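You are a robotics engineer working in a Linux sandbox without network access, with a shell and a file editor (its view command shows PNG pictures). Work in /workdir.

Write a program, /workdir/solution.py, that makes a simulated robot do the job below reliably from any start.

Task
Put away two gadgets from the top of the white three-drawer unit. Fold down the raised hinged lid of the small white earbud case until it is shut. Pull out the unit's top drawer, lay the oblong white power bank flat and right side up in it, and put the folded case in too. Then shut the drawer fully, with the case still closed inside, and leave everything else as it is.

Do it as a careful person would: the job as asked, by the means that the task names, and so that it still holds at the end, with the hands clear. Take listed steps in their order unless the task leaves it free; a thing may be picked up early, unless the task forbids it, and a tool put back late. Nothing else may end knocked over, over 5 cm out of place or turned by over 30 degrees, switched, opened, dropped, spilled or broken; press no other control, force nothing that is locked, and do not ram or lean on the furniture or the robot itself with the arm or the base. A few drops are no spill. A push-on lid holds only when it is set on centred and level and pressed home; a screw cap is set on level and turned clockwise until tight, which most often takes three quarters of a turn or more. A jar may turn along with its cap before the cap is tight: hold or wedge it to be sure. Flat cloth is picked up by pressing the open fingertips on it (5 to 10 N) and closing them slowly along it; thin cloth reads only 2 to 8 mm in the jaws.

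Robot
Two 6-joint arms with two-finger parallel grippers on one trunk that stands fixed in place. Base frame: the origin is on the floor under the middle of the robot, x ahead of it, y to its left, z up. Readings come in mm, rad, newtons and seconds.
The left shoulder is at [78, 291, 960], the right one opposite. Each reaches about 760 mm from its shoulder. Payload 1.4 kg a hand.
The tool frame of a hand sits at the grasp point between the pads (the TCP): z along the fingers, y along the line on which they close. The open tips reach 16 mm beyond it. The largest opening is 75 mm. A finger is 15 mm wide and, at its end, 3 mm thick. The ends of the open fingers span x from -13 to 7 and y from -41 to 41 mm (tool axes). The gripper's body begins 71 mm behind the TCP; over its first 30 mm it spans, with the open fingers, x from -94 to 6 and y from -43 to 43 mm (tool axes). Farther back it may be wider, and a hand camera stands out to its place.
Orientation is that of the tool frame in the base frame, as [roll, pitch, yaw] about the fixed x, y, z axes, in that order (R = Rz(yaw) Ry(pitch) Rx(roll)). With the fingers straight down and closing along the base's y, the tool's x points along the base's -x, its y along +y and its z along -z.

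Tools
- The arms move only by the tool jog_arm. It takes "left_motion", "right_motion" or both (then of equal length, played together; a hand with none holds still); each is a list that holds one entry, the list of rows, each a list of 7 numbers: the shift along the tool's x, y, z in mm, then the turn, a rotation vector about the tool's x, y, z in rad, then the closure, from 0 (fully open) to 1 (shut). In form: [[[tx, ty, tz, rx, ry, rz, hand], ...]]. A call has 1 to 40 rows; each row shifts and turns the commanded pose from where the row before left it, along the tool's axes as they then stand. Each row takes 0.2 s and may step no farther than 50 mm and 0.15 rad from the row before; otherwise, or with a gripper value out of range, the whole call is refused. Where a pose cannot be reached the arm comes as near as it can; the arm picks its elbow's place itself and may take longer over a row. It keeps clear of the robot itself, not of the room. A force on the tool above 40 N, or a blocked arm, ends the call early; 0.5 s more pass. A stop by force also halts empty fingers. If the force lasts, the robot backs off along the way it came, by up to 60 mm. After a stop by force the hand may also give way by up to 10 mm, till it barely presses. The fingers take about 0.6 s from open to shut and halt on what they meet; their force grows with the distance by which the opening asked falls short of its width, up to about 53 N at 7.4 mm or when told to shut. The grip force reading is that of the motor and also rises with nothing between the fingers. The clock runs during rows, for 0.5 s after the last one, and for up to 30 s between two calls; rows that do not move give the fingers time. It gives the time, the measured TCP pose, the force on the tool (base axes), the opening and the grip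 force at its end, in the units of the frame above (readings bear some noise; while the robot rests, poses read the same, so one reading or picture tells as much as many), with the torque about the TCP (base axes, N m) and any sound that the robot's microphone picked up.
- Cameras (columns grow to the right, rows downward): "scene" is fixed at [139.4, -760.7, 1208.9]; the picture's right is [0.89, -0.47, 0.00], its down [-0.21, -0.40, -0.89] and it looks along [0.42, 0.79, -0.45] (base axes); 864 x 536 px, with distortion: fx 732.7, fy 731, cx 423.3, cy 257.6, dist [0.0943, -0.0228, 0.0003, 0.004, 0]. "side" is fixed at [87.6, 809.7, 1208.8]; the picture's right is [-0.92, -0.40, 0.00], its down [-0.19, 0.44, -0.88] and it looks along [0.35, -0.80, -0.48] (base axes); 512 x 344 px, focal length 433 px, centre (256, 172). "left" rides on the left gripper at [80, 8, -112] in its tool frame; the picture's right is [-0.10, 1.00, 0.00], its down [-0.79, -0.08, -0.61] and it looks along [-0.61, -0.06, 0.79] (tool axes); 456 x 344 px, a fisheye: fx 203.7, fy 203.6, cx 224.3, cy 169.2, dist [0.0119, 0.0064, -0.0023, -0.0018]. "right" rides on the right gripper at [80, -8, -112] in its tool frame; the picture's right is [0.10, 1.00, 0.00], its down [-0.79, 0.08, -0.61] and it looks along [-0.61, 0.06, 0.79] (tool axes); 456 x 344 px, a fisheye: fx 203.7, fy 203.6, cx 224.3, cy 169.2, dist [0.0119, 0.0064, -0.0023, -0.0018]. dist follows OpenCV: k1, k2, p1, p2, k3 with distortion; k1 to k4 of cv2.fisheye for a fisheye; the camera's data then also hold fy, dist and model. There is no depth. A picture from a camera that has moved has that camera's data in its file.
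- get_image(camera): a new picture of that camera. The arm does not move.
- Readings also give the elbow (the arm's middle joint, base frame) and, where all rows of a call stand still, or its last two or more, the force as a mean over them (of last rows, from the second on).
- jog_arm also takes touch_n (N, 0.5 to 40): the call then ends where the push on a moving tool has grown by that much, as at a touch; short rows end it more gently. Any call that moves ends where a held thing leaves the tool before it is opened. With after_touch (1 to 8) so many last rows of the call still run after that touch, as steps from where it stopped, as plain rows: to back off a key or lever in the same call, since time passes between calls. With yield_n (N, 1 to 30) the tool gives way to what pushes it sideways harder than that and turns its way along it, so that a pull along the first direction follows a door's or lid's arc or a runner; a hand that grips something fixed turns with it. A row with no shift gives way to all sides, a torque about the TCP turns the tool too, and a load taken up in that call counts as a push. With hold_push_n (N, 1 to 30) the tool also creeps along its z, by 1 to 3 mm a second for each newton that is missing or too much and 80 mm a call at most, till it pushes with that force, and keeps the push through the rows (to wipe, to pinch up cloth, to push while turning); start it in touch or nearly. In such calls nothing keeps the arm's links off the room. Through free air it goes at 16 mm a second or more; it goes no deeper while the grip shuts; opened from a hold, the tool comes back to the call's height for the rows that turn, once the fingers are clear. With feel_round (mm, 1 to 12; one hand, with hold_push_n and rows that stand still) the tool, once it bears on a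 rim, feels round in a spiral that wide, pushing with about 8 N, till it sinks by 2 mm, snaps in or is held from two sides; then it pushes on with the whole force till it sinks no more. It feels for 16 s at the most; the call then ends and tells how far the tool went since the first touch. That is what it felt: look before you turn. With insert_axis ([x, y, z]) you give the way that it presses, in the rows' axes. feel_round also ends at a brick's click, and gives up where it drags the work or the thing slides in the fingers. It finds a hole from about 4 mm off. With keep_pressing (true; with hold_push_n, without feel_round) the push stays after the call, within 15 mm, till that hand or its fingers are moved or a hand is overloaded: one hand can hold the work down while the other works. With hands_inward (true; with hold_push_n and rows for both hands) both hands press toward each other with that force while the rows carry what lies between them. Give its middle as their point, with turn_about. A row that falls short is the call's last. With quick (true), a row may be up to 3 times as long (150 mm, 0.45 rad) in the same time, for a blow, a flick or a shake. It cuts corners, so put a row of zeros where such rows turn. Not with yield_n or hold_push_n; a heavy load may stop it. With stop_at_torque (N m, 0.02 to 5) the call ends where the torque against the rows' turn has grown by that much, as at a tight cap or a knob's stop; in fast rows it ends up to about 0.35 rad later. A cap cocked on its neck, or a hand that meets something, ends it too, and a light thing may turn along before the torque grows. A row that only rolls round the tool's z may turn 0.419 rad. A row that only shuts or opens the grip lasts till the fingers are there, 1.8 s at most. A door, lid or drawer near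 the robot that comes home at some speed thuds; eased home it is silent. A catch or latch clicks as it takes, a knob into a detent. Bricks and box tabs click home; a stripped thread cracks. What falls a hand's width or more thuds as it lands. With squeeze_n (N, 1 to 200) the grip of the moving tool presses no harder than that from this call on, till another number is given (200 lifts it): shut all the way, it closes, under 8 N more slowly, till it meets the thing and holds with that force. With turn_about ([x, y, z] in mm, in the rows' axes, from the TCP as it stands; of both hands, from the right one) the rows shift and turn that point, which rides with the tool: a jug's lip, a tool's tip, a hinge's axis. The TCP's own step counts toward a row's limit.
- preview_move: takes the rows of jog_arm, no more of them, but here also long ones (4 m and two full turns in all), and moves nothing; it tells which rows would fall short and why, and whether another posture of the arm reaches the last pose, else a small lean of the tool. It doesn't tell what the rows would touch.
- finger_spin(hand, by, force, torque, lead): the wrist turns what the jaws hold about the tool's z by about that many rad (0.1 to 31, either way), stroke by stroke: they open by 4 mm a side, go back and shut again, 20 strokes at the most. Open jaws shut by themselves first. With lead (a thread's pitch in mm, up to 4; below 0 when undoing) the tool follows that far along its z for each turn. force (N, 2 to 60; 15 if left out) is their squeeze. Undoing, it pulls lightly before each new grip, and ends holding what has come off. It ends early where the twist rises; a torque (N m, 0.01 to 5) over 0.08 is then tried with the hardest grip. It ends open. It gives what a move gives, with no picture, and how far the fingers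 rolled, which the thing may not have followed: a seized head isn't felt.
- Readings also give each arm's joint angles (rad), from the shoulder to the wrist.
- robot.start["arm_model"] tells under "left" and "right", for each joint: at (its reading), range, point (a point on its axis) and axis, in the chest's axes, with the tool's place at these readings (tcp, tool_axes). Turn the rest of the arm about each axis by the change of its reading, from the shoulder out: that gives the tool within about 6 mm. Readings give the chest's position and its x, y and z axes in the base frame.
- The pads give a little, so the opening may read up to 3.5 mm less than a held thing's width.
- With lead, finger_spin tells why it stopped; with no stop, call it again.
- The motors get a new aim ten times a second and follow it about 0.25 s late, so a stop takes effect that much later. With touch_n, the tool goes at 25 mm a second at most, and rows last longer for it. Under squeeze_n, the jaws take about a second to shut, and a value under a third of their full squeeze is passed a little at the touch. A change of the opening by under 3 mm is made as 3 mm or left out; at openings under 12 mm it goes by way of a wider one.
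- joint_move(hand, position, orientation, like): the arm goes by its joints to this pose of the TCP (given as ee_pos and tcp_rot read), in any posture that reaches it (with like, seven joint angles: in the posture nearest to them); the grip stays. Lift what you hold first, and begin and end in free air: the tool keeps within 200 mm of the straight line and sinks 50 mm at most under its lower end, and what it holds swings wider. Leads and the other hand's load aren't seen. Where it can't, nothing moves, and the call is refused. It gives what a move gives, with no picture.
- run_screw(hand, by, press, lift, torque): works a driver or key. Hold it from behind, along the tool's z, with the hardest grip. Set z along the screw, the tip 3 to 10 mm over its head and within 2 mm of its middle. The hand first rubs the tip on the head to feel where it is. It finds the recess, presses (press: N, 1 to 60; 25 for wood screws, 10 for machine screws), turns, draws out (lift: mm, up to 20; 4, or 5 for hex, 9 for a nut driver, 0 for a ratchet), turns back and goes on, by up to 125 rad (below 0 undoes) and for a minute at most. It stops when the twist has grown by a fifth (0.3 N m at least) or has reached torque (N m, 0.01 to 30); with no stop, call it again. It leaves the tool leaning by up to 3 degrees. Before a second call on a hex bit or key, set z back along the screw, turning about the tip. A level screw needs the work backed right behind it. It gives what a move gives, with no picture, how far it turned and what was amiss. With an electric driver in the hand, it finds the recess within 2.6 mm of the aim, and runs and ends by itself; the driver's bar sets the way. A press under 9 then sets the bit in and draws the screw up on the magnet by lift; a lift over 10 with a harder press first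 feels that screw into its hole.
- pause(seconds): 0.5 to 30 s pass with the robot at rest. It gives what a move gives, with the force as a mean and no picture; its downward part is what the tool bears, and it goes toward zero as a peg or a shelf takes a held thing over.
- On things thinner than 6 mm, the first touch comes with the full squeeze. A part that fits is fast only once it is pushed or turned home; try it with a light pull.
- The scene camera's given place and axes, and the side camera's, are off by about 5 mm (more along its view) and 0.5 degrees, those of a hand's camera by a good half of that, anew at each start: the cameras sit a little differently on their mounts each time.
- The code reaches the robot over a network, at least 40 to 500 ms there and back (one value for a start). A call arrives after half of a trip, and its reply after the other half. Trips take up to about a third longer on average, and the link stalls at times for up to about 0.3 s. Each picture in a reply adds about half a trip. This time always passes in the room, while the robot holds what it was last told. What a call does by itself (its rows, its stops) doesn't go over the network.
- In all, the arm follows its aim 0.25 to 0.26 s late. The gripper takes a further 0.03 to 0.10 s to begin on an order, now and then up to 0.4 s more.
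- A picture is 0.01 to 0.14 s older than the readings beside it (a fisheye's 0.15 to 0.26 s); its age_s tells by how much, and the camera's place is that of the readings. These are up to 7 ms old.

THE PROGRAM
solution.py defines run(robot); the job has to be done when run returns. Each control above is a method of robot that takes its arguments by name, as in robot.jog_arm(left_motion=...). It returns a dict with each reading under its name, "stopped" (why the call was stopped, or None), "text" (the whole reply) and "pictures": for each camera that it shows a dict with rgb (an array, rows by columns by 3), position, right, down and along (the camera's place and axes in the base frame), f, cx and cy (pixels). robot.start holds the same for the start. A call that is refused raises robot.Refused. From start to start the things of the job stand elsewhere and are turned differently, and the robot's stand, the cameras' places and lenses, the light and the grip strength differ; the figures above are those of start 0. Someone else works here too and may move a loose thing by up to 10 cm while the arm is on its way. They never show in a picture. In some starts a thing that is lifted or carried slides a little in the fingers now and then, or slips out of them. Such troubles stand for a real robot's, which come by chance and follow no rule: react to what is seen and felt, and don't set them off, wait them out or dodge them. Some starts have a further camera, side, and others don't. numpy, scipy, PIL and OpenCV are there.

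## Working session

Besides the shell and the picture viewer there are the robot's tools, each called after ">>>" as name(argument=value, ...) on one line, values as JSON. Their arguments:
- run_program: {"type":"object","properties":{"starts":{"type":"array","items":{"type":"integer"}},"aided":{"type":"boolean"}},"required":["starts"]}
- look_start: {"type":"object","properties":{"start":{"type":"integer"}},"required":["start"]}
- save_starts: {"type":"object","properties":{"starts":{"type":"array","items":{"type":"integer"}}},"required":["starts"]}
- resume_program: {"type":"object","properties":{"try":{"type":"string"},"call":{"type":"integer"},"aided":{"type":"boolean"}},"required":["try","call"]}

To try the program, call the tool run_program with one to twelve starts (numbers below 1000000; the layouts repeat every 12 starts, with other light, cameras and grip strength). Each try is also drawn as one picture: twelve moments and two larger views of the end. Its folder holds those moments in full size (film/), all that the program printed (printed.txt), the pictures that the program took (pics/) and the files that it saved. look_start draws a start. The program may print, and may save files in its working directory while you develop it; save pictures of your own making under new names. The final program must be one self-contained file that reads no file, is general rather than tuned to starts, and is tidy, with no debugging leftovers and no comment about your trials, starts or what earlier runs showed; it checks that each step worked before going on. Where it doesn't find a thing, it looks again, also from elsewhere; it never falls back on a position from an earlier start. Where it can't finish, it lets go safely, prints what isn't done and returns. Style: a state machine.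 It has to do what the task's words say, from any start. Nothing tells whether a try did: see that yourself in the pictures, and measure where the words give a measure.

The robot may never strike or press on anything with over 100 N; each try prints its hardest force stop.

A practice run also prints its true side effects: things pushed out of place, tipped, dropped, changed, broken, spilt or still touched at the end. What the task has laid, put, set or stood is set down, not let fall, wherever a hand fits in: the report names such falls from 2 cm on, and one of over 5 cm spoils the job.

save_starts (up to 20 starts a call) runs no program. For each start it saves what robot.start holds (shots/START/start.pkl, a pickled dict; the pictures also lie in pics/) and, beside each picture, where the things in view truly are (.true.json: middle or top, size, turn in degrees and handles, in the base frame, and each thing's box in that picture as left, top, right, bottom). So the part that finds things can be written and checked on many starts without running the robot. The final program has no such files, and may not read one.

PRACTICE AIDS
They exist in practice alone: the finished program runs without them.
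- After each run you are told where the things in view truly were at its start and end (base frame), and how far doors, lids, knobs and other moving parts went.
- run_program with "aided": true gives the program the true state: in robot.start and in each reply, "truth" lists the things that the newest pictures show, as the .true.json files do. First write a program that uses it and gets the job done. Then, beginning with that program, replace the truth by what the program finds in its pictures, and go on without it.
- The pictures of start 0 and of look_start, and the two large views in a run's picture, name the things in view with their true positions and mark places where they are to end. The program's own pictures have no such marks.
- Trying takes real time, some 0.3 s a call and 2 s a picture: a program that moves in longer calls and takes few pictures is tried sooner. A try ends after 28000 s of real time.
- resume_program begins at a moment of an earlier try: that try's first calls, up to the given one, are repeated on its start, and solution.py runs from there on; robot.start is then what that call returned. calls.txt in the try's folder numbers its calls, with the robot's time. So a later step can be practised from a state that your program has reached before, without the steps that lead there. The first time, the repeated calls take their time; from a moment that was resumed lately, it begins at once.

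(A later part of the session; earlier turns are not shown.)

```bash
cd /workdir; ls; ls src dev runs; wc -l src/*.py; cat src/a_geo.py src/b_edges.py
```

```text
dev
pics
runs
shots
solution.py
src
start0
view
dev:
ba.py
edges.py
ex1.py
ex2.py
exbase.py
exbase2.py
exvis.py
fing.py
handerr.pkl
kin.py
lib.py
p.pkl
sheet.py
t1.py
t2.py
t3.py
t4.py
t5.py
t6.py
test_core.py

runs:
003_start0
004_start0

src:
a_geo.py
b_edges.py
c_view.py
d_arm.py
  127 src/a_geo.py
   81 src/b_edges.py
  163 src/c_view.py
  170 src/d_arm.py
  541 total
"""Put the earbud case and the power bank away in the top drawer of the white unit.

Everything is planned in the unit's frame: the origin lies on the floor under the middle of
the front edge of its top, x points into the unit, y to its left, z up. Millimetres, radians.
"""
from dataclasses import dataclass, field, replace
from itertools import product

import cv2
import numpy as np
from scipy.spatial.transform import Rotation

X, Y, Z = EYE = np.eye(3)
NONE = np.zeros(3)
DOWN = np.diag([-1.0, 1.0, -1.0])       # fingers down, closing along y, camera on the -x side
rad = np.radians

# Shape of the unit
TOP_Z, SLAB_Z, DEPTH, HALF_WIDTH, BODY_HALF = 700.0, 670.6, 324.7, 219.3, 215.5
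FRONT_X, FRONT_HALF, FRONT_Z = (-11.9, -1.1), 203.0, (468.0, 647.4)
FLOOR_Z, INNER_HALF, TRAVEL = 464.0, 190.0, 240.0
BAR, BAR_HALF, BAR_RADIUS, DRAWER_PITCH = np.array([-35.6, 10.0, 584.6]), 60.0, 4.6, 208.1

# Shape of the gadgets: x across, y along; the hinge of the case is on its +x side
BANK, DISPLAY = np.array([35.0, 85.0, 14.0]), np.array([19.6, 49.8])
CASE, TRAY_HEIGHT, LID_THICKNESS = np.array([46.0, 60.0, 21.0]), 18.0, 3.0

# Shape of the robot
FULL_OPENING = 75.0
FINGERTIP = np.array([4.0, 0.0, 16.0])
PLATFORM = ((-80, -430, 800), (160, 430, 860))


class Trouble(Exception):
    """A step could not be done as planned."""


# ---------------------------------------------------------------- geometry

def norm(v):
    return np.linalg.norm(v, axis=-1)


def normed(v):
    return v / (norm(v)[..., None] + 1e-12)


def dot(a, b):
    return np.einsum('...i,...i', a, b)


def turn(vector):
    """Rotation matrices of rotation vectors."""
    vector = np.asarray(vector, float)
    return Rotation.from_rotvec(vector.reshape(-1, 3)).as_matrix().reshape(vector.shape + (3,))


def turn_vector(matrix):
    return Rotation.from_matrix(matrix.reshape(-1, 3, 3)).as_rotvec().reshape(matrix.shape[:-1])


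def about(axis, angle):
    return turn(np.multiply.outer(angle, axis))


def pose(place=NONE, axes=EYE):
    """Homogeneous matrices of places and orientations."""
    place, axes = np.asarray(place, float), np.asarray(axes, float)
    out = np.zeros(np.broadcast_shapes(place.shape[:-1], axes.shape[:-2]) + (4, 4))
    out[..., :3, :3], out[..., :3, 3], out[..., 3, 3] = axes, place, 1
    return out


def nudge(six):
    return pose(six[:3], turn(six[3:6]))


def shifted(frame, by):
    return pose(by) @ frame


def carry(frame, points):
    """Points of a frame in the axes that the frame is given in."""
    return np.asarray(points, float) @ frame[:3, :3].T + frame[:3, 3]


def between(a, b, shares):
    """Poses on the straight way from a to b."""
    spin = turn_vector(a[:3, :3].T @ b[:3, :3])
    return pose(a[:3, 3] + np.outer(shares, b[:3, 3] - a[:3, 3]), a[:3, :3] @ turn(np.outer(shares, spin)))


inverse = np.linalg.inv


@dataclass
class Box:
    low: tuple
    high: tuple
    frame: np.ndarray = field(default_factory=pose)

    def distance(self, points):
        local = carry(inverse(self.frame), points)
        gap = np.maximum(np.subtract(self.low, local), local - np.array(self.high))
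        return norm(np.maximum(gap, 0)) + np.minimum(gap.max(-1), 0)

    def hides(self, points, eye, shrink=2.0):
        """Whether the lines from the points to the eye pass through the box."""
        local = inverse(self.frame)
        start = carry(local, points)
        way = carry(local, eye) - start + 1e-9
        a, b = (np.add(self.low, shrink) - start) / way, (np.subtract(self.high, shrink) - start) / way
        return np.minimum(np.maximum(a, b).min(-1), 1) > np.maximum(np.minimum(a, b).max(-1), 0)


def unit_boxes(slide):
    """The solid parts of the unit with its top drawer out by so much."""
    front, back = FRONT_X[0] - slide, FRONT_X[1] - slide
    boxes = [Box((0, -HALF_WIDTH, SLAB_Z), (DEPTH, HALF_WIDTH, TOP_Z)),
             Box((front, -FRONT_HALF, FRONT_Z[0]), (back, FRONT_HALF, FRONT_Z[1])),
             Box((back, -FRONT_HALF, FLOOR_Z - 12), (DEPTH, FRONT_HALF, FLOOR_Z)),
             Box((0, -BODY_HALF, 0), (DEPTH, BODY_HALF, FLOOR_Z))]
    for low, high in ((INNER_HALF, BODY_HALF), (-BODY_HALF, -INNER_HALF)):
        boxes.append(Box((0, low, FLOOR_Z), (DEPTH, high, SLAB_Z)))
        boxes.append(Box((back, max(low, -FRONT_HALF), FLOOR_Z), (0, min(high, FRONT_HALF), FRONT_Z[1])))
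    return boxes


# ---------------------------------------------------------------- edge models
# A model is a table with one row for each point on an edge. The edge may be rounded, and the
# picture is expected to get darker across it toward OUT (with SIGN -1: brighter). It shows
# only while the camera lies on the SEEN side of one face and not on the HIDDEN side of another.

POINT, ALONG, OUT, SEEN, HIDDEN = (slice(i, i + 3) for i in range(0, 15, 3))
RADIUS, SIGN = 15, 16


def edge(a, b, count, out=NONE, seen=NONE, hidden=NONE, radius=0.0, sign=1):
    a, b = np.array(a, float), np.array(b, float)
    points = a + np.outer((np.arange(count) + 0.5) / count, b - a)
    return np.hstack([points, np.tile([*normed(b - a), *out, *seen, *hidden, radius, sign], (count, 1))])


def outline(low, high, radius, counts, without=()):
    """The silhouette edges of a rounded box, but for those beside the faces in 'without'."""
    low, high, rows = np.add(low, radius), np.subtract(high, radius), []
    for k, s, t in product(range(3), (-1, 1), (-1, 1)):
        one, other = s * EYE[k - 1], t * EYE[k - 2]
        if counts[k] and not any(dot(one + other, face) > 0 for face in without):
            start = np.where(one + other > 0, high, low)
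            end = start + (high - low) * EYE[k]
            rows += [edge(start, end, counts[k], one + other, one, other, radius),
                     edge(start, end, counts[k], one + other, other, one, radius)]
    return np.vstack(rows)


def dark_rod(a, b, count):
    return np.vstack([edge(p, q, count, radius=BAR_RADIUS, sign=-1) for p, q in ((a, b), (b, a))])


def placed(model, frame):
    model = model.copy()
    model[:, POINT] = carry(frame, model[:, POINT])
    for part in (ALONG, OUT, SEEN, HIDDEN):
        model[:, part] = model[:, part] @ frame[:3, :3].T
    return model


def silhouette(model, eye):
    """The model's edge points as seen from the eye, the way across each, and which show."""
    sight = normed(eye - model[..., POINT])
    across = normed(np.cross(model[..., ALONG], sight))
    across *= np.where(dot(across, model[..., OUT]) < 0, -1, 1)[..., None]
    shows = (dot(sight, model[..., SEEN]) >= 0) & (dot(sight, model[..., HIDDEN]) <= 0)
    shows &= np.abs(dot(sight, model[..., ALONG])) < 0.97
    return model[..., POINT] + across * model[..., RADIUS, None], across, shows


def handle_edges(level):
    middle = BAR - Z * DRAWER_PITCH * level
    ends = [middle + Y * BAR_HALF * s for s in (-1, 1)]
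    posts = [dark_rod(end + X * 6, end + X * 21, 3) for end in ends]
    return np.vstack([dark_rod(ends[0] + Y * 8, ends[1] - Y * 8, 10), *posts])


BODY_EDGES = np.vstack([
    outline((0, -HALF_WIDTH, SLAB_Z), (DEPTH, HALF_WIDTH, TOP_Z), 7, (24, 32, 0)),
    outline((0, -BODY_HALF, 60), (DEPTH, BODY_HALF, FLOOR_Z), 1, (0, 0, 10), [X]),
    handle_edges(1), handle_edges(2)])
DRAWER_EDGES = np.vstack([
    outline((FRONT_X[0], -FRONT_HALF, FRONT_Z[0]), (FRONT_X[1], FRONT_HALF, FRONT_Z[1]), 2, (0, 28, 10), [-Z]),
    handle_edges(0)])


def unit_edges(slide):
    return np.vstack([BODY_EDGES, placed(DRAWER_EDGES, pose(-X * slide))])


def finger_edges(opening):
    """Outline of the two dark fingers, in the tool's frame."""
    inner = [(-8.2, 0, 13), (-18.9, 0, 0), (-28.6, 0, -15), (-38.7, 0, -30)]
    outer = [(7, 2.2, 13), (7, 4.2, 0), (7, 7.8, -15), (7, 14.3, -30), (7, 20.9, -45), (7, 22.7, -62)]
    rows = []
    for side, (line, out) in product((-1, 1), ((inner, -Y), (outer, Y))):
        points = (np.array(line) + Y * opening / 2) * (1, side, 1)
        rows += [edge(a, b, 5, out * side, sign=-1) for a, b in zip(points, points[1:])]
    return np.vstack(rows)
```

```bash
cd /workdir; cat src/c_view.py src/d_arm.py
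```

```text
# ---------------------------------------------------------------- pictures

def sample(image, pixels):
    flat = pixels.reshape(-1, pixels.shape[-2], 2).astype(np.float32)
    values = cv2.remap(image, flat[..., 0], flat[..., 1], cv2.INTER_LINEAR)
    return values.reshape(pixels.shape[:-1] + image.shape[2:])


class View:
    """One picture, with the pose of its camera and a mask of the pixels that count."""

    def __init__(self, picture):
        self.lens = picture
        axes = np.array([picture['right'], picture['down'], picture['along']], float).T
        self.pose = pose(picture['position'], Rotation.from_matrix(axes).as_matrix())
        grey = np.log(np.asarray(picture['rgb'], np.float32).mean(2) + 8)
        self.grey = cv2.GaussianBlur(grey, (0, 0), 0.8)
        self.mask = np.zeros(grey.shape, np.float32)
        self.mask[3:-3, 3:-3] = 1
        self.fisheye = picture.get('model') == 'fisheye'
        if self.fisheye:
            rows, columns = np.indices(grey.shape)
            self.mask[np.hypot(columns - picture['cx'], rows - picture['cy']) > 1.05 * picture['f']] = 0

    @property
    def eye(self):
        return self.pose[:3, 3]

    def project(self, points, camera=None):
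        camera = self.pose if camera is None else camera
        x, y, z = np.moveaxis((points - camera[:3, 3]) @ camera[:3, :3], -1, 0)
        k = [*self.lens.get('dist', ()), 0, 0, 0, 0, 0]
        if self.fisheye:
            r = np.hypot(x, y) + 1e-9
            angle = np.arctan2(r, z)
            scale = angle * np.polyval([k[3], k[2], k[1], k[0], 1], np.minimum(angle, 1.5) ** 2) / r
            u, v = x * scale, y * scale
        else:
            u, v = (np.clip(w / np.maximum(z, 1e-3), -1.2, 1.2) for w in (x, y))
            r = u * u + v * v
            scale = np.polyval([k[4], k[1], k[0], 1], r)
            u, v = (u * scale + 2 * k[2] * u * v + k[3] * (r + 2 * u * u),
                    v * scale + 2 * k[3] * u * v + k[2] * (r + 2 * v * v))
        return np.stack([u * self.lens['f'] + self.lens['cx'],
                         v * self.lens.get('fy', self.lens['f']) + self.lens['cy']], -1)

    def blank(self, corners, camera=None, margin=3):
        """Take a convex body out of the pixels that count."""
        corners = np.asarray(corners, float)
        points = np.vstack([corners + (corner - corners) * share for corner in corners for share in (0, 0.35)])
        hull = cv2.convexHull(np.round(self.project(points, camera)).astype(np.int32))
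        cv2.fillConvexPoly(self.mask, hull, 0)
        cv2.polylines(self.mask, [hull], True, 0, 2 * margin + 1)

    def blank_gripper(self, mount, opening):
        finger = np.array([(7, 0, 17), (-4, 0, 17), (7, 3, 17), (7, 22, -45), (7, 23, -71), (7, 0, -71), (-75, 0, -62)])
        for side in (-1, 1):
            self.blank((finger + Y * opening / 2) * (1, side, 1), mount)
        self.blank(list(product((7,), (-20, opening / 2 + 23), (-61, -75))), mount)
        self.blank(list(product((7, -94), (-60, 60), (-73, -130))), mount)

    def trace(self, model, blocks=(), camera=None):
        """Where the model's edges fall in the picture, the way they get darker, and which show."""
        camera = self.pose if camera is None else camera
        points, across, shows = silhouette(model, camera[:3, 3])
        for box in blocks:
            shows &= ~box.hides(points, camera[:3, 3])
        pixels = self.project(points, camera)
        along = normed(self.project(points + model[:, ALONG], camera) - pixels)
        darker = along[:, ::-1] * (-1, 1)
        darker *= (np.sign(dot(self.project(points + across, camera) - pixels, darker)) * model[:, SIGN])[:, None]
        return pixels, darker, shows & (sample(self.mask, pixels) > 0.99)

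    def seek(self, pixels, darker, reach):
        """The best step in brightness near each pixel: how far off it lies, and its weight."""
        steps = np.arange(-reach - 1, reach + 1.1, 0.5)
        line = pixels[:, None] + darker[:, None] * steps[:, None]
        profile = sum(sample(self.grey, line + darker[:, None, ::-1] * (-k, k)) for k in (-1.5, 0, 1.5)) / 3
        slope, steps = profile[:, :-2] - profile[:, 2:], steps[1:-1]
        best = np.argmax((slope * np.exp(-0.85 * (steps / reach) ** 2))[:, 1:-1], 1) + 1
        before, peak, after = (slope[np.arange(len(best)), best + k] for k in (-1, 0, 1))
        offset = steps[best] + 0.25 * np.clip((before - after) / np.minimum(before - 2 * peak + after, -1e-6), -1, 1)
        return offset, np.where((peak >= before) & (peak >= after) & (peak > 0.012), np.minimum(peak / 0.05, 1), 0)

    def slopes(self, blur):
        """For each pixel the way in which the picture gets darker; at a clear edge its length nears 1."""
        grey = cv2.GaussianBlur(self.grey, (0, 0), blur)
        slope = -np.dstack([cv2.Sobel(grey, -1, 1, 0), cv2.Sobel(grey, -1, 0, 1)]) / 8
        return slope / (norm(slope) + 0.015)[..., None] * self.mask[..., None]

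    def sweep(self, model, xs, ys, yaws, blur):
        """How well the upright model fits at each place and yaw: the sum of its edges, and their number."""
        step, slopes = xs[1] - xs[0], self.slopes(blur)
        points = model[:, POINT] + normed(model[:, OUT]) * model[:, RADIUS, None]
        pad = int(norm(points[:, :2]).max() / step) + 2
        wide = np.meshgrid(*(v[0] + step * np.arange(-pad, len(v) + pad) for v in (xs, ys)), indexing='ij')
        kinds, kind_of = np.unique(np.c_[np.round(points[:, 2]), model[:, 3:]], axis=0, return_inverse=True)
        total, count = np.zeros((2, len(yaws), len(xs), len(ys)), np.float32)
        for height in np.unique(kinds[:, 0]):
            plane = np.dstack([*wide, np.full_like(wide[0], height)])
            pixels, sight = self.project(plane), normed(self.eye - plane).astype(np.float32)
            slope, valid = sample(slopes, pixels), sample(self.mask, pixels) > 0.99
            darker = np.dstack([dot(self.project(plane + axis) - pixels, slope) for axis in EYE])
            darker = (normed(darker) * norm(slope)[..., None]).astype(np.float32)
            sideways = np.cross(sight, darker)
            for k, (i, yaw) in product(np.flatnonzero(kinds[:, 0] == height), enumerate(yaws)):
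                spin = about(Z, yaw).astype(np.float32)
                along, out, seen, hidden = kinds[k, 1:13].reshape(4, 3).astype(np.float32) @ spin.T
                shows = valid & (sight @ seen >= 0) & (sight @ hidden <= 0)
                fit = sideways @ along * np.where(sight @ np.cross(out, along) < 0, -1, 1) * kinds[k, -1]
                fit = np.maximum(fit, 0) ** 2 / (1.01 - (sight @ along) ** 2) * shows
                for a, b in np.round(points[kind_of.ravel() == k] @ spin[:2].T / step).astype(int) + pad:
                    total[i] += fit[a:a + len(xs), b:b + len(ys)]
                    count[i] += shows[a:a + len(xs), b:b + len(ys)]
        return total, count

    def aim(self, model, blocks, limit=rad(10), step=rad(0.7)):
        """The turn of the camera about its own axes that best lays the model on the picture."""
        _, darker, shows = self.trace(model, blocks)
        rays = carry(inverse(self.pose), silhouette(model, self.eye)[0][shows])
        angles, slopes, best = np.arange(-limit, limit + step / 2, step), self.slopes(1.5), (-1, NONE)
        for roll in angles[::2]:
            turns = np.array(list(product(angles, angles, [roll])))
            fit = dot(sample(slopes, self.project(rays @ turn(turns), pose())), darker[shows])
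            fit = (np.maximum(fit, 0) ** 2).sum(1)
            best = max(best, (fit.max(), turns[fit.argmax()]), key=lambda item: item[0])
        return best[1]


@dataclass
class Fit:
    value: np.ndarray
    spread: np.ndarray      # covariance
    share: float            # of the edge points in view, those found where the model has them
    count: int              # edge points in view


def fit_edges(views, scene, prior, spread, reaches, start=None, blocks=()):
    """Least-squares fit of a model to the pictures. scene(value) gives the model and the cameras' poses."""
    root = np.linalg.cholesky(spread)
    state = np.zeros(len(prior)) if start is None else np.linalg.solve(root, start - prior)
    for reach in reaches:
        scenes = [scene(prior + root @ (state + 1e-3 * step)) for step in (0 * state, *np.eye(len(state)))]
        normal, pull, found, count = np.eye(len(state)), -state, 0.0, 0
        for k, view in enumerate(views):
            pixels, darker, shows = view.trace(scenes[0][0], blocks, scenes[0][1][k])
            if not shows.any():
                continue
            pixels, darker = pixels[shows], darker[shows]
            offset, weight = view.seek(pixels, darker, reach)
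            moved = [view.project(silhouette(model[shows], cameras[k][:3, 3])[0], cameras[k]) for model, cameras in scenes[1:]]
            slopes = dot(np.array(moved) - pixels, darker) / 1e-3
            found, count = found + weight[np.abs(offset) < 1.1].sum(), count + len(pixels)
            weight = weight / (1 + (offset / (0.3 * reach)) ** 2)
            normal, pull = normal + (slopes * weight) @ slopes.T, pull + slopes @ (weight * offset)
        state = state + np.linalg.solve(normal, pull)
    return Fit(prior + root @ state, root @ inverse(normal) @ root.T, found / max(count, 1), count)


def variances(*sigmas):
    return np.diag(np.hstack(sigmas).astype(float) ** 2)


# ---------------------------------------------------------------- arms

JOINTS = [0, 1, 3, 4, 5, 6]
FRICTION = np.array([4, 11, 10, 10, 6, 5]) / 1000       # a joint comes to rest about so far short of its aim
FLEX = np.r_[[1.5] * 3, [rad(0.3)] * 3]                 # error of the tool that differs from look to look


class Arm:
    """One arm: its kinematics, the errors of its readings as the camera shows them, and its moves."""

    def __init__(self, robot, name):
        self.robot, self.name, self.side = robot, name, 1 if name == 'left' else -1
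        start, model = robot.start, robot.start['arm_model'][name]
        chest = pose(start['chest position'], np.array(start['chest axes'], float).T)
        self.zero, self.limits = np.array(model['at'])[JOINTS], np.array(model['range'])[JOINTS]
        self.points = carry(chest, np.array(model['point'])[JOINTS])
        self.axes = normed(np.array(model['axis'])[JOINTS] @ chest[:3, :3].T)
        self.tool = chest @ pose(model['tcp'], Rotation.from_matrix(np.array(model['tool_axes']).T).as_matrix())
        self.mount = inverse(self.tool) @ View(start['pictures'][name]).pose
        self.base = pose()                              # the robot's base in the unit's frame
        self.errors = np.zeros(15)                      # joint offsets, shift of the base, flex at the tool
        self.spread = variances(rad([1.5, 2.5, 3, 4, 4, 3]), [14] * 3, FLEX)
        self.calibrated = False
        self.lags = np.array([-FRICTION, FRICTION])     # of each joint after a move down or up
        self.heading = np.zeros(6)
        self.closure = 0.0
        self.read(start)
        self.aim = self.angles.copy()                   # joint angles of the commanded pose

    def read(self, reply):
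        self.reply = reply
        self.angles = np.array(reply[self.name + '_joint angles'])[JOINTS]
        self.opening = reply[self.name + '_opening']

    # kinematics

    def chain(self, angles, errors=None):
        """The tool's pose, a point on each joint's axis, and the axes."""
        errors = self.errors if errors is None else errors
        spins = turn((angles + errors[:6] - self.zero)[..., None] * self.axes)
        frame, points, axes = np.broadcast_to(shifted(self.base, errors[6:9]), angles.shape[:-1] + (4, 4)), [], []
        for k, (point, axis) in enumerate(zip(self.points, self.axes)):
            points.append(frame[..., :3, :3] @ point + frame[..., :3, 3])
            axes.append(frame[..., :3, :3] @ axis)
            frame = frame @ pose(point - spins[..., k, :, :] @ point, spins[..., k, :, :])
        return frame @ self.tool @ nudge(errors[9:15]), np.stack(points, -2), np.stack(axes, -2)

    @property
    def pose(self):
        return self.chain(self.angles)[0]

    def solve(self, goals, seed=None):
        """Joint angles for tool poses, and the room that each leaves to the joints' limits (below 0: out of reach)."""
        seed = np.array([0.5, 1.0, 1.3, 0.3, 1.57, 0.0]) if seed is None else seed
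        angles = np.broadcast_to(seed, (len(goals), 6)).copy()
        active, miss = np.arange(len(goals)), np.zeros(len(goals))
        for _ in range(25):
            tool, points, axes = self.chain(angles[active])
            place, goal = tool[:, :3, 3], goals[active]
            error = np.hstack([goal[:, :3, 3] - place, 200 * turn_vector(goal[:, :3, :3] @ tool[:, :3, :3].mT)])
            slopes = np.concatenate([np.cross(axes, place[:, None] - points), 200 * axes], -1)
            step = np.linalg.solve(slopes @ slopes.mT + 20 * np.eye(6), slopes @ error[..., None])[..., 0]
            step /= np.maximum(1, np.abs(step).max(1, keepdims=True) / 0.4)
            angles[active], miss[active] = np.clip(angles[active] + step, *self.limits.T), norm(error)
            active = active[miss[active] > 0.2]
            if not len(active):
                break
        room = np.minimum(angles - self.limits[:, 0] - (0, 0, 0.2, 0, 0, 0), self.limits[:, 1] - angles).min(1)
        return angles, np.where(miss < 1, room, -1)

    def spheres(self, angles, opening):
        """Balls that cover the hand, but for its fingertips, and the forearm."""
        half = opening / 2
        hand = [(88, 8 * self.side, -119, 21), (45, 8 * self.side, -119, 9), (-44, 0, -122, 36), (-44, 0, -175, 34)]
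        for s in (-1, 1):
            hand += [(-3, s * (half + 7), -30, 10), (-3, s * (half + 12), -58, 11), (-45, s * (half + 5), -42, 8),
                     (-85, s * (half + 11), -66, 12), (-80, s * 30, -86, 15), (-8, s * 30, -86, 15)]
        hand = np.array(hand, float)
        tool, points, axes = self.chain(angles)
        elbow, wrist, motor = points[..., 2, :], points[..., 3, :], points[..., 4, :]
        rise = np.cross(normed(wrist - elbow), axes[..., 2, :])
        arm = [motor + 24 * axes[..., 4, :] * np.sign(dot(axes[..., 4, :], motor - points[..., 5, :]))[..., None], wrist]
        arm += [elbow + (wrist - elbow) * k + rise * 50 * (1 - k) for k in (0.25, 0.5, 0.75)]
        centres = hand[:, :3] @ tool[..., :3, :3].mT + tool[..., None, :3, 3]
        return np.concatenate([centres, np.stack(arm, -2)], -2), np.r_[hand[:, 3], 41, 42, 36, 36, 36]

    def clearance(self, angles, opening, boxes):
        centres, radii = self.spheres(angles, opening)
        boxes = [*boxes, Box(*PLATFORM, self.base)]
        return np.min([(box.distance(centres) - radii).min(-1) for box in boxes], 0)

    # moves

    def jog(self, aims, **options):
        """Command the joint angles one after the other, as rows of tool steps."""
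        frames = self.chain(np.vstack([self.aim, aims]), 0 * self.errors)[0]
        rows = []
        for a, b in zip(frames, frames[1:]):
            whole = inverse(a) @ b
            count = int(max(norm(whole[:3, 3]) / 45, norm(turn_vector(whole[:3, :3])) / 0.14)) + 1
            way = between(a, b, np.linspace(0, 1, count + 1))
            rows += [[*s[:3, 3].tolist(), *turn_vector(s[:3, :3]).tolist(), self.closure] for s in inverse(way[:-1]) @ way[1:]]
        for first in range(0, len(rows), 40):
            self.read(self.robot.jog_arm(**{self.name + '_motion': [rows[first:first + 40]]}, **options))
            if self.reply['stopped']:
                self.aim = self.angles.copy()
                raise Trouble(f'the {self.name} arm was stopped: {self.reply["stopped"]}')
        self.aim = np.array(aims[-1])

    def follow(self, path, free=True):
        """Pass through joint angles, each aimed beyond by what friction will hold back."""
        aims, last = [], self.angles
        for angles in path:
            self.heading = np.where(np.abs(angles - last) > 0.0015, np.sign(angles - last), self.heading)
            last = np.where(np.abs(angles - last) > 0.0015, angles, last)
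            aims.append(angles + self.lags.mean(0) + self.heading * np.diff(self.lags, axis=0)[0] / 2)
        start = self.angles
        self.jog(np.clip(aims, *self.limits.T))
        if free:
            for k in np.flatnonzero((self.angles - start) * self.heading > 0.004):
                row = int(self.heading[k] > 0)
                self.lags[row, k] += 0.35 * (self.aim[k] - self.angles[k] - self.lags[row, k])

    def track(self, goals, step):
        """Joint angles along straight lines through tool poses, about a step (mm) apart and slower at the ends."""
        goals = np.array([self.pose, *goals])
        lengths = [max(norm(b[:3, 3] - a[:3, 3]), 250 * norm(turn_vector(a[:3, :3].T @ b[:3, :3])), 0.1)
                   for a, b in zip(goals, goals[1:])]
        marks = np.r_[0, np.cumsum(lengths)]
        places = np.interp(eased(marks[-1] / step) * marks[-1], marks, np.arange(len(goals)))
        poses = [between(goals[k], goals[k + 1], [s - k])[0] for s in places for k in [min(int(s), len(goals) - 2)]]
        angles, room = self.solve(np.array(poses), self.angles)
        if room.min() < -0.2:
            raise Trouble(f'the {self.name} arm cannot reach along the way')
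        return angles

    def glide(self, *goals, step=12.0, free=True):
        self.follow(self.track(goals, step), free)

    def settle(self, goal, tolerance=1.5, tries=3):
        """Work off what the fingertips still lack to the pose. Returns the distance left."""
        for attempt in range(tries + 1):
            miss = norm(carry(self.pose, FINGERTIP) - carry(goal, FINGERTIP))
            if miss < tolerance or attempt == tries:
                return miss
            wanted = self.solve(goal[None], self.angles)[0][0]
            lack, lag = wanted - self.angles, self.aim - self.angles
            usual = np.where(lack > 0, self.lags[1], self.lags[0])
            leaning = (lag - self.lags.mean(0)) * np.sign(lack) > 0.3 * FRICTION
            aim = np.where(leaning, self.aim + lack, wanted + usual - 0.2 * FRICTION * np.sign(lack))
            busy = np.abs(lack) > 0.0015
            self.heading = np.where(busy, np.sign(lack), self.heading)
            aim = np.clip(np.where(busy, aim, self.aim), *self.limits.T)
            self.jog([(self.aim + aim) / 2, aim])

    def grip(self, opening, **options):
        self.closure = float(np.clip(1 - opening / FULL_OPENING, 0, 1))
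        self.jog([self.aim] * 2, **options)

    def rest(self):
        self.read(self.robot.pause(seconds=0.5))


def eased(steps):
    """Shares of a way, in about so many even steps, that start and end slowly."""
    even = max(int(np.ceil(steps - 1.6)), 0)
    sizes = np.r_[0.4, np.ones(even), 0.6, 0.3, 0.1]
    return np.cumsum(sizes) / sizes.sum()
```

```bash
cd /workdir; cat dev/test_core.py; cat dev/lib.py dev/sheet.py; cat dev/exbase2.py; cat dev/ex2.py
```

```text
import sys,time; sys.path.insert(0,'/workdir/dev')
from lib import start,gam
exec(''.join(open(f'/workdir/src/{n}.py').read() for n in('a_geo','b_edges','c_view','d_arm')))
import os
np.set_printoptions(precision=1,suppress=True,linewidth=170)
xs,ys,yaws=np.arange(360,720,8.),np.arange(-300,301,8.),rad(np.arange(-30,31,3))
M=unit_edges(6); M=M[np.abs(M[:,5])<.5][::2]
for i in [0,1,2,4,5,7,9,11,13,21,424242]:
    s=start(i)
    for c in('scene','side'):
        t=time.time(); v=View(s['pictures'][c]); tot,cnt=v.sweep(M,xs,ys,yaws,v.lens['f']/300)
        sc=tot/(cnt+30); k=np.unravel_index(sc.argmax(),sc.shape); g=np.array([xs[k[1]],ys[k[2]],yaws[k[0]]]); t1=time.time()-t
        far=sc.copy(); far[:,max(0,k[1]-5):k[1]+6,max(0,k[2]-5):k[2]+6]=0
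        scene=lambda x:(unit_edges(x[3]),[inverse(pose([x[0],x[1],0],about(Z,x[2])))@v.pose@nudge(x[4:])])
        f=fit_edges([v],scene,np.r_[g,6,np.zeros(6)],variances(15,15,rad(3),10,[5]*3,[rad(.4)]*3),[10,8,6,4,3,2,2],blocks=unit_boxes(6))
        print(i,c,g[:2],round(np.degrees(g[2])),round(float(sc.max()),2),round(float(far.max()),2),f.value[:2],np.degrees(f.value[2:3]),f.value[3:4],round(float(f.share),2),f.count,round(t1,1),round(time.time()-t,1))
import numpy as np, cv2, pickle, json
from scipy.spatial.transform import Rotation as Rot
def project(cam, P, pos=None, R=None):
    if R is None: R=np.array([cam['right'],cam['down'],cam['along']],float).T
    if pos is None: pos=np.array(cam['position'],float)
    q=(np.atleast_2d(P)-pos)@R
    x,y,z=q[...,0],q[...,1],q[...,2]
    m=cam.get('model'); fy=cam.get('fy',cam['f'])
    if m=='fisheye':
        r=np.hypot(x,y)+1e-9; th=np.arctan2(r,z); k=cam['dist']; t2=th*th
        d=th*(1+t2*(k[0]+t2*(k[1]+t2*(k[2]+t2*k[3]))))
        u,v=x/r*d,y/r*d
    else:
        u,v=x/z,y/z
        if m=='radial':
            k1,k2,p1,p2,k3=cam['dist']; r2=u*u+v*v; s=1+r2*(k1+r2*(k2+r2*k3))
            u,v=u*s+2*p1*u*v+p2*(r2+2*u*u), v*s+p1*(r2+2*v*v)+2*p2*u*v
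    return np.stack([cam['f']*u+cam['cx'],fy*v+cam['cy']],-1)
def ray(cam,uv):
    uv=np.atleast_2d(np.array(uv,float)); fy=cam.get('fy',cam['f'])
    K=np.array([[cam['f'],0,cam['cx']],[0,fy,cam['cy']],[0,0,1]])
    m=cam.get('model')
    if m=='fisheye': n=cv2.fisheye.undistortPoints(uv[:,None],K,np.array(cam['dist'],float))[:,0]
    else: n=cv2.undistortPoints(uv[:,None],K,np.array(cam.get('dist',[0,0,0,0,0]),float))[:,0]
    d=np.c_[n,np.ones(len(n))]; R=np.array([cam['right'],cam['down'],cam['along']],float).T
    d=d@R.T
    return d/np.linalg.norm(d,axis=1,keepdims=True)
def start(i): return pickle.load(open(f'/workdir/shots/{i}/start.pkl','rb'))
def gam(im,g=0.6): return np.clip(255*(im/255.)**g,0,255).astype(np.uint8)
def boxpts(c,s,yaw):
    R=Rot.from_euler('z',yaw,degrees=True).as_matrix()
    g=np.array([[a,b,d] for a in(-.5,.5) for b in(-.5,.5) for d in(-.5,.5)])*s
    return g@R.T+c
import sys,glob; sys.path.insert(0,'/workdir/dev')
from lib import *
def sheet(run,cam,idx=None,cols=4,k=1.2,out='/workdir/view/a.png'):
    fs=sorted(glob.glob(f'/workdir/runs/{run}*/pics/*_{cam}.png'))
    if idx: fs=[fs[i] for i in idx]
    ims=[]
    for f in fs:
        im=gam(cv2.imread(f))
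        if f.endswith(('left.png','right.png')): im=im[::-1,::-1][60:,30:430]
        im=cv2.resize(im,None,fx=k,fy=k,interpolation=cv2.INTER_CUBIC); cv2.putText(im,f.split('/')[-1][:-4],(5,15),0,.5,(0,255,255)); ims.append(im)
    while len(ims)%cols: ims.append(ims[0]*0)
    cv2.imwrite(out,np.vstack([np.hstack(ims[i:i+cols]) for i in range(0,len(ims),cols)]))
if __name__=='__main__':
    a=sys.argv; sheet(a[1],a[2],eval(a[3]) if len(a)>3 else None,int(a[4]) if len(a)>4 else 4,float(a[5]) if len(a)>5 else 1.2)
np.set_printoptions(precision=1,suppress=True,linewidth=170)
class Y(X):
    def __init__(s,robot):
        X.__init__(s,robot); s.T={}; s.upd(robot.start); s.corr={h:(np.zeros(3),np.eye(3)) for h in('left','right')}
        hd=s.T['white unit top drawer']; s.UR=Rz(np.radians(3.5))
        s.Ut=np.array(hd['handles'][0])-s.UR@[-35.6-hd['now'],0,585]
        s.mount={}
        for h in('left','right'):
            s.mount[h]=None
        s.K={h:Kin(robot.start,h) for h in('left','right')} if 'arm_model' in robot.start else None
    def upd(s,r):
        t=r.get('truth',[])
        if isinstance(t,dict): t=t.get('things',[])
        for o in t:
            if 'top' not in o: s.T[o['name']]=o
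    def note(s,tag,r,h): s.upd(r); X.note(s,tag,r,h)
    def tell(s,tag,cams=('scene','side')):
        for c in cams: s.upd(s.pic(c,tag))
        print('   TRUTH',tag,{n[-8:]:(o['centre'],o.get('yaw'),o.get('tilt')) if 'yaw' in o else o['now'] for n,o in s.T.items() if n in('earbud case','earbud case lid','white power bank','white unit top drawer')})
    def look(s,h,tag):
        s.note('pause',s.r.pause(seconds=.5),h)
        r=s.pic(h,tag); s.upd(r); v=View(r['pictures'][h]); grip_mask(v,s.last,h)
        M,B=unit_model(PM,s.T['white unit top drawer']['now']); M=place(M,s.UR,s.Ut); B=[(s.UR,s.Ut,lo,hi) for lo,hi in B]
        sc=coarse(v,M,B); sig=np.r_[[8]*3,[.07]*3]
        p,R=pose_of(s.last,h)
        for reach in(8,8,6,5,4,3,3,2,2):
            ok,q,nn,w,vis,uv=v.measure(M,B,reach)
            f=lambda d:((v.uv(sil(M[ok],v.pose(d)[0])[0],d)-q[ok])*nn[ok]).sum(1)
            e=f(v.d); W=w[ok]*M[ok,17]/(1+(e/(.3*reach))**2)/.5
            J=np.array([(f(v.d+k*sig*1e-2)-e)/1e-2 for k in np.eye(6)]).T
            v.d=v.d-np.linalg.solve(J.T@(W[:,None]*J)+np.eye(6),J.T@(W*e)+v.d/sig)*sig
        dR=cv_rod(v.d[3:]); err=v.pose()[0]+dR@(p-v.pos)-p; s.corr[h]=(err,dR)
        print('   LOOK',tag,'rot',np.degrees(v.d[3:]),'err',err,'frac',round((np.abs(e)<1).sum()/vis.sum(),2))
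    def true(s,h):
        p,R=pose_of(s.last,h); e,dR=s.corr[h]; return p+e,dR@R
    def to(s,h,p,R,tag='to',**kw):
        e,dR=s.corr[h]; return s.go(h,np.array(p)-e,dR.T@R,tag,**kw)
    def path(s,h,poses,tag,step=30,grip=None,**kw):
        e,dR=s.corr[h]; rows=[]
        for p,R in poses: rows+=s.rows(h,np.array(p)-e,dR.T@R,step,.1,grip)
        r=s.r.jog_arm(**{h+'_motion':[rows]},**kw); s.note(tag,r,h); return r
    def hold(s,h,grip,n=3,**kw):
        s.grip[h]=grip; r=s.r.jog_arm(**{h+'_motion':[[[0,0,0,0,0,0,grip]]*n]},**kw); s.note('grip',r,h); return r
def run(robot):
    x=Y(robot); L,Rr='left','right'
    print(type(robot.start['truth']), str(robot.start['truth'])[:200])
    x.go(L,[330,260,960],tool(180,0,0),'park')
    h=Rr; R=tool(180,42,0); c=np.array(x.T['earbud case']['centre'])-[0,0,9]
    x.go(h,c+[-120,-20,160],tool(180,25,0),'a')
    x.go(h,c+[10,0,100],R,'b'); x.look(h,'b')
    x.to(h,c+[20,0,85],R,'c',grip=.7); x.look(h,'c')
    H=c+[23,0,18]
    def tcp(a):
        u=np.array([-np.cos(a),0,np.sin(a)]); n=np.array([np.sin(a),0,np.cos(a)])
        if a>np.radians(48): return H+46*u+3*n-R@[7,0,2]
        return H+32*u+3*n-R@[7,0,16]
    x.to(h,tcp(np.radians(100))+[8,0,12],R,'d',step=10); x.look(h,'d'); x.tell('d')
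    for A in([100,90,80],[70,60,50],[40,30,20],[10,0]):
        x.path(h,[(tcp(np.radians(a)),R) for a in A],f'lid{A[-1]}',step=5); x.tell(f'lid{A[-1]}',(h,'scene')); print('   tip',x.true(h)[0]+x.true(h)[1]@[7,0,16]-c)
    for k in range(4):
        x.to(h,tcp(0)-[0,0,4*k+4],R,'press',step=2); x.tell('press',(h,)); print('   tip',x.true(h)[0]+x.true(h)[1]@[7,0,16]-c, x.last.get('heard'))
    x.to(h,tcp(0)+[-10,0,50],R,'up',step=10); x.hold(h,0); x.look(h,'up'); x.tell('up')
    x.to(h,c+[-60,0,120],tool(180,25,0),'up2'); x.look(h,'up2')
    x.save()
```

View /workdir/start0/pics/000_scene.png

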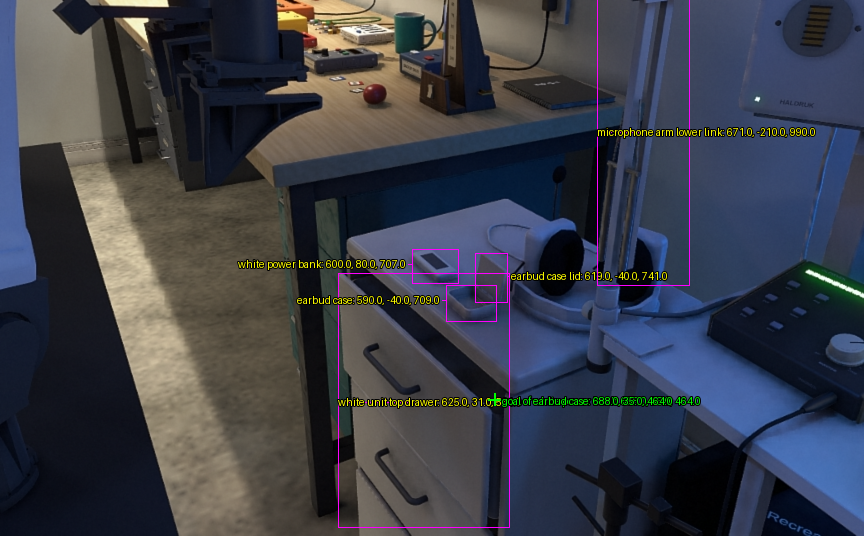

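View /workdir/start0/pics/000_side.png

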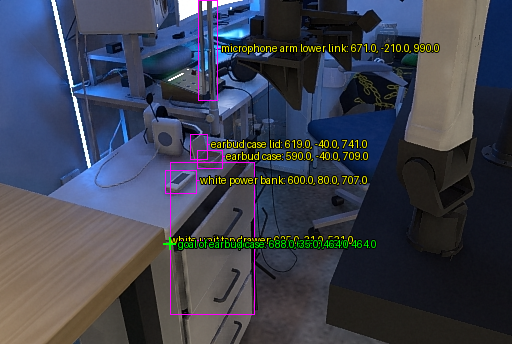

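```bash
cd /workdir; ls runs/004_start0/pics runs/003_start0/pics; python3 dev/sheet.py 004 right "[1,2,3,5,7,12,14,15]" 4 1.2; cp view/a.png view/b.png; python3 dev/sheet.py 003 left None 4 1.2; cat dev/exbase.py
```

```text
runs/003_start0/pics:
000_left.json
000_left.png
000_right.json
000_right.png
000_scene.json
000_scene.png
000_side.json
000_side.png
007_left.json
007_left.png
009_left.json
009_left.png
011_left.json
011_left.png
012_scene.json
012_scene.png
013_side.json
013_side.png
015_left.json
015_left.png
016_scene.json
016_scene.png
017_side.json
017_side.png
019_left.json
019_left.png
020_scene.json
020_scene.png
021_side.json
021_side.png
023_left.json
023_left.png
025_left.json
025_left.png
026_scene.json
026_scene.png
027_side.json
027_side.png
029_left.json
029_left.png
033_left.json
033_left.png

runs/004_start0/pics:
000_left.json
000_left.png
000_right.json
000_right.png
000_scene.json
000_scene.png
000_side.json
000_side.png
006_right.json
006_right.png
009_right.json
009_right.png
013_right.json
013_right.png
014_scene.json
014_scene.png
015_side.json
015_side.png
017_right.json
017_right.png
018_scene.json
018_scene.png
020_right.json
020_right.png
021_scene.json
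021_scene.png
023_right.json
023_right.png
024_scene.json
024_scene.png
026_right.json
026_right.png
027_scene.json
027_scene.png
029_right.json
029_right.png
031_right.json
031_right.png
033_right.json
033_right.png
035_right.json
035_right.png
040_right.json
040_right.png
041_scene.json
041_scene.png
042_side.json
042_side.png
045_right.json
045_right.png
import pickle, time
def pose_of(r,h): return np.array(r[h+'_ee_pos'],float), Rot.from_euler('xyz',r[h+'_tcp_rot']).as_matrix()
class X:
    def __init__(s,robot):
        s.r=robot; s.last=robot.start; s.log=[]; s.cmd={h:pose_of(s.last,h) for h in('left','right')}; s.grip={'left':0,'right':0}
    def note(s,tag,r,h):
        s.last=r; p,R=pose_of(r,h); cp,cR=s.cmd[h]
        print(tag,h,'t',r['t'],'p',p,'err',np.round(p-cp,1),'rot',np.round(np.degrees(Rot.from_matrix(R@cR.T).as_rotvec()),1),'F',r[h+'_force'],'op',r[h+'_opening'],r[h+'_gripper_force'],'stop',r['stopped'],'pics',list(r.get('pictures',{})))
        s.log.append((tag,h,r,s.cmd[h]))
    def rows(s,h,p,R,step=30,rstep=0.1,grip=None):
        p0,R0=s.cmd[h]; p=np.array(p,float); rv=Rot.from_matrix(R0.T@R).as_rotvec()
        n=int(max(1,np.ceil(np.linalg.norm(p-p0)/step),np.ceil(np.linalg.norm(rv)/rstep)))
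        if grip is not None: s.grip[h]=grip
        out=[]
        for i in range(n):
            Ri=R0@rotv(rv*i/n); out.append([float(v) for v in (*(Ri.T@(p-p0)/n),*(rv/n),s.grip[h])])
        s.cmd[h]=(p,R); return out
    def go(s,h,p,R,tag='go',step=30,rstep=0.1,grip=None,**kw):
        rows=s.rows(h,p,R,step,rstep,grip)
        r=s.r.jog_arm(**{h+'_motion':[rows]},**kw); s.note(tag,r,h); return r
    def pic(s,c,tag):
        r=s.r.get_image(camera=c); s.log.append((tag,c,r,None)); return r
    def save(s):
        pickle.dump((s.r.start,s.log),open('log.pkl','wb'))Traceback (most recent call last):
  File "/workdir/dev/sheet.py", line 14, in <module>
    a=sys.argv; sheet(a[1],a[2],eval(a[3]) if len(a)>3 else None,int(a[4]) if len(a)>4 else 4,float(a[5]) if len(a)>5 else 1.2)
                ~~~~~^^^^^^^^^^^^^^^^^^^^^^^^^^^^^^^^^^^^^^^^^^^^^^^^^^^^^^^^^^^^^^^^^^^^^^^^^^^^^^^^^^^^^^^^^^^^^^^^^^^^^^^^^^
  File "/workdir/dev/sheet.py", line 5, in sheet
    if idx: fs=[fs[i] for i in idx]
                ~~^^^
IndexError: list index out of range
```

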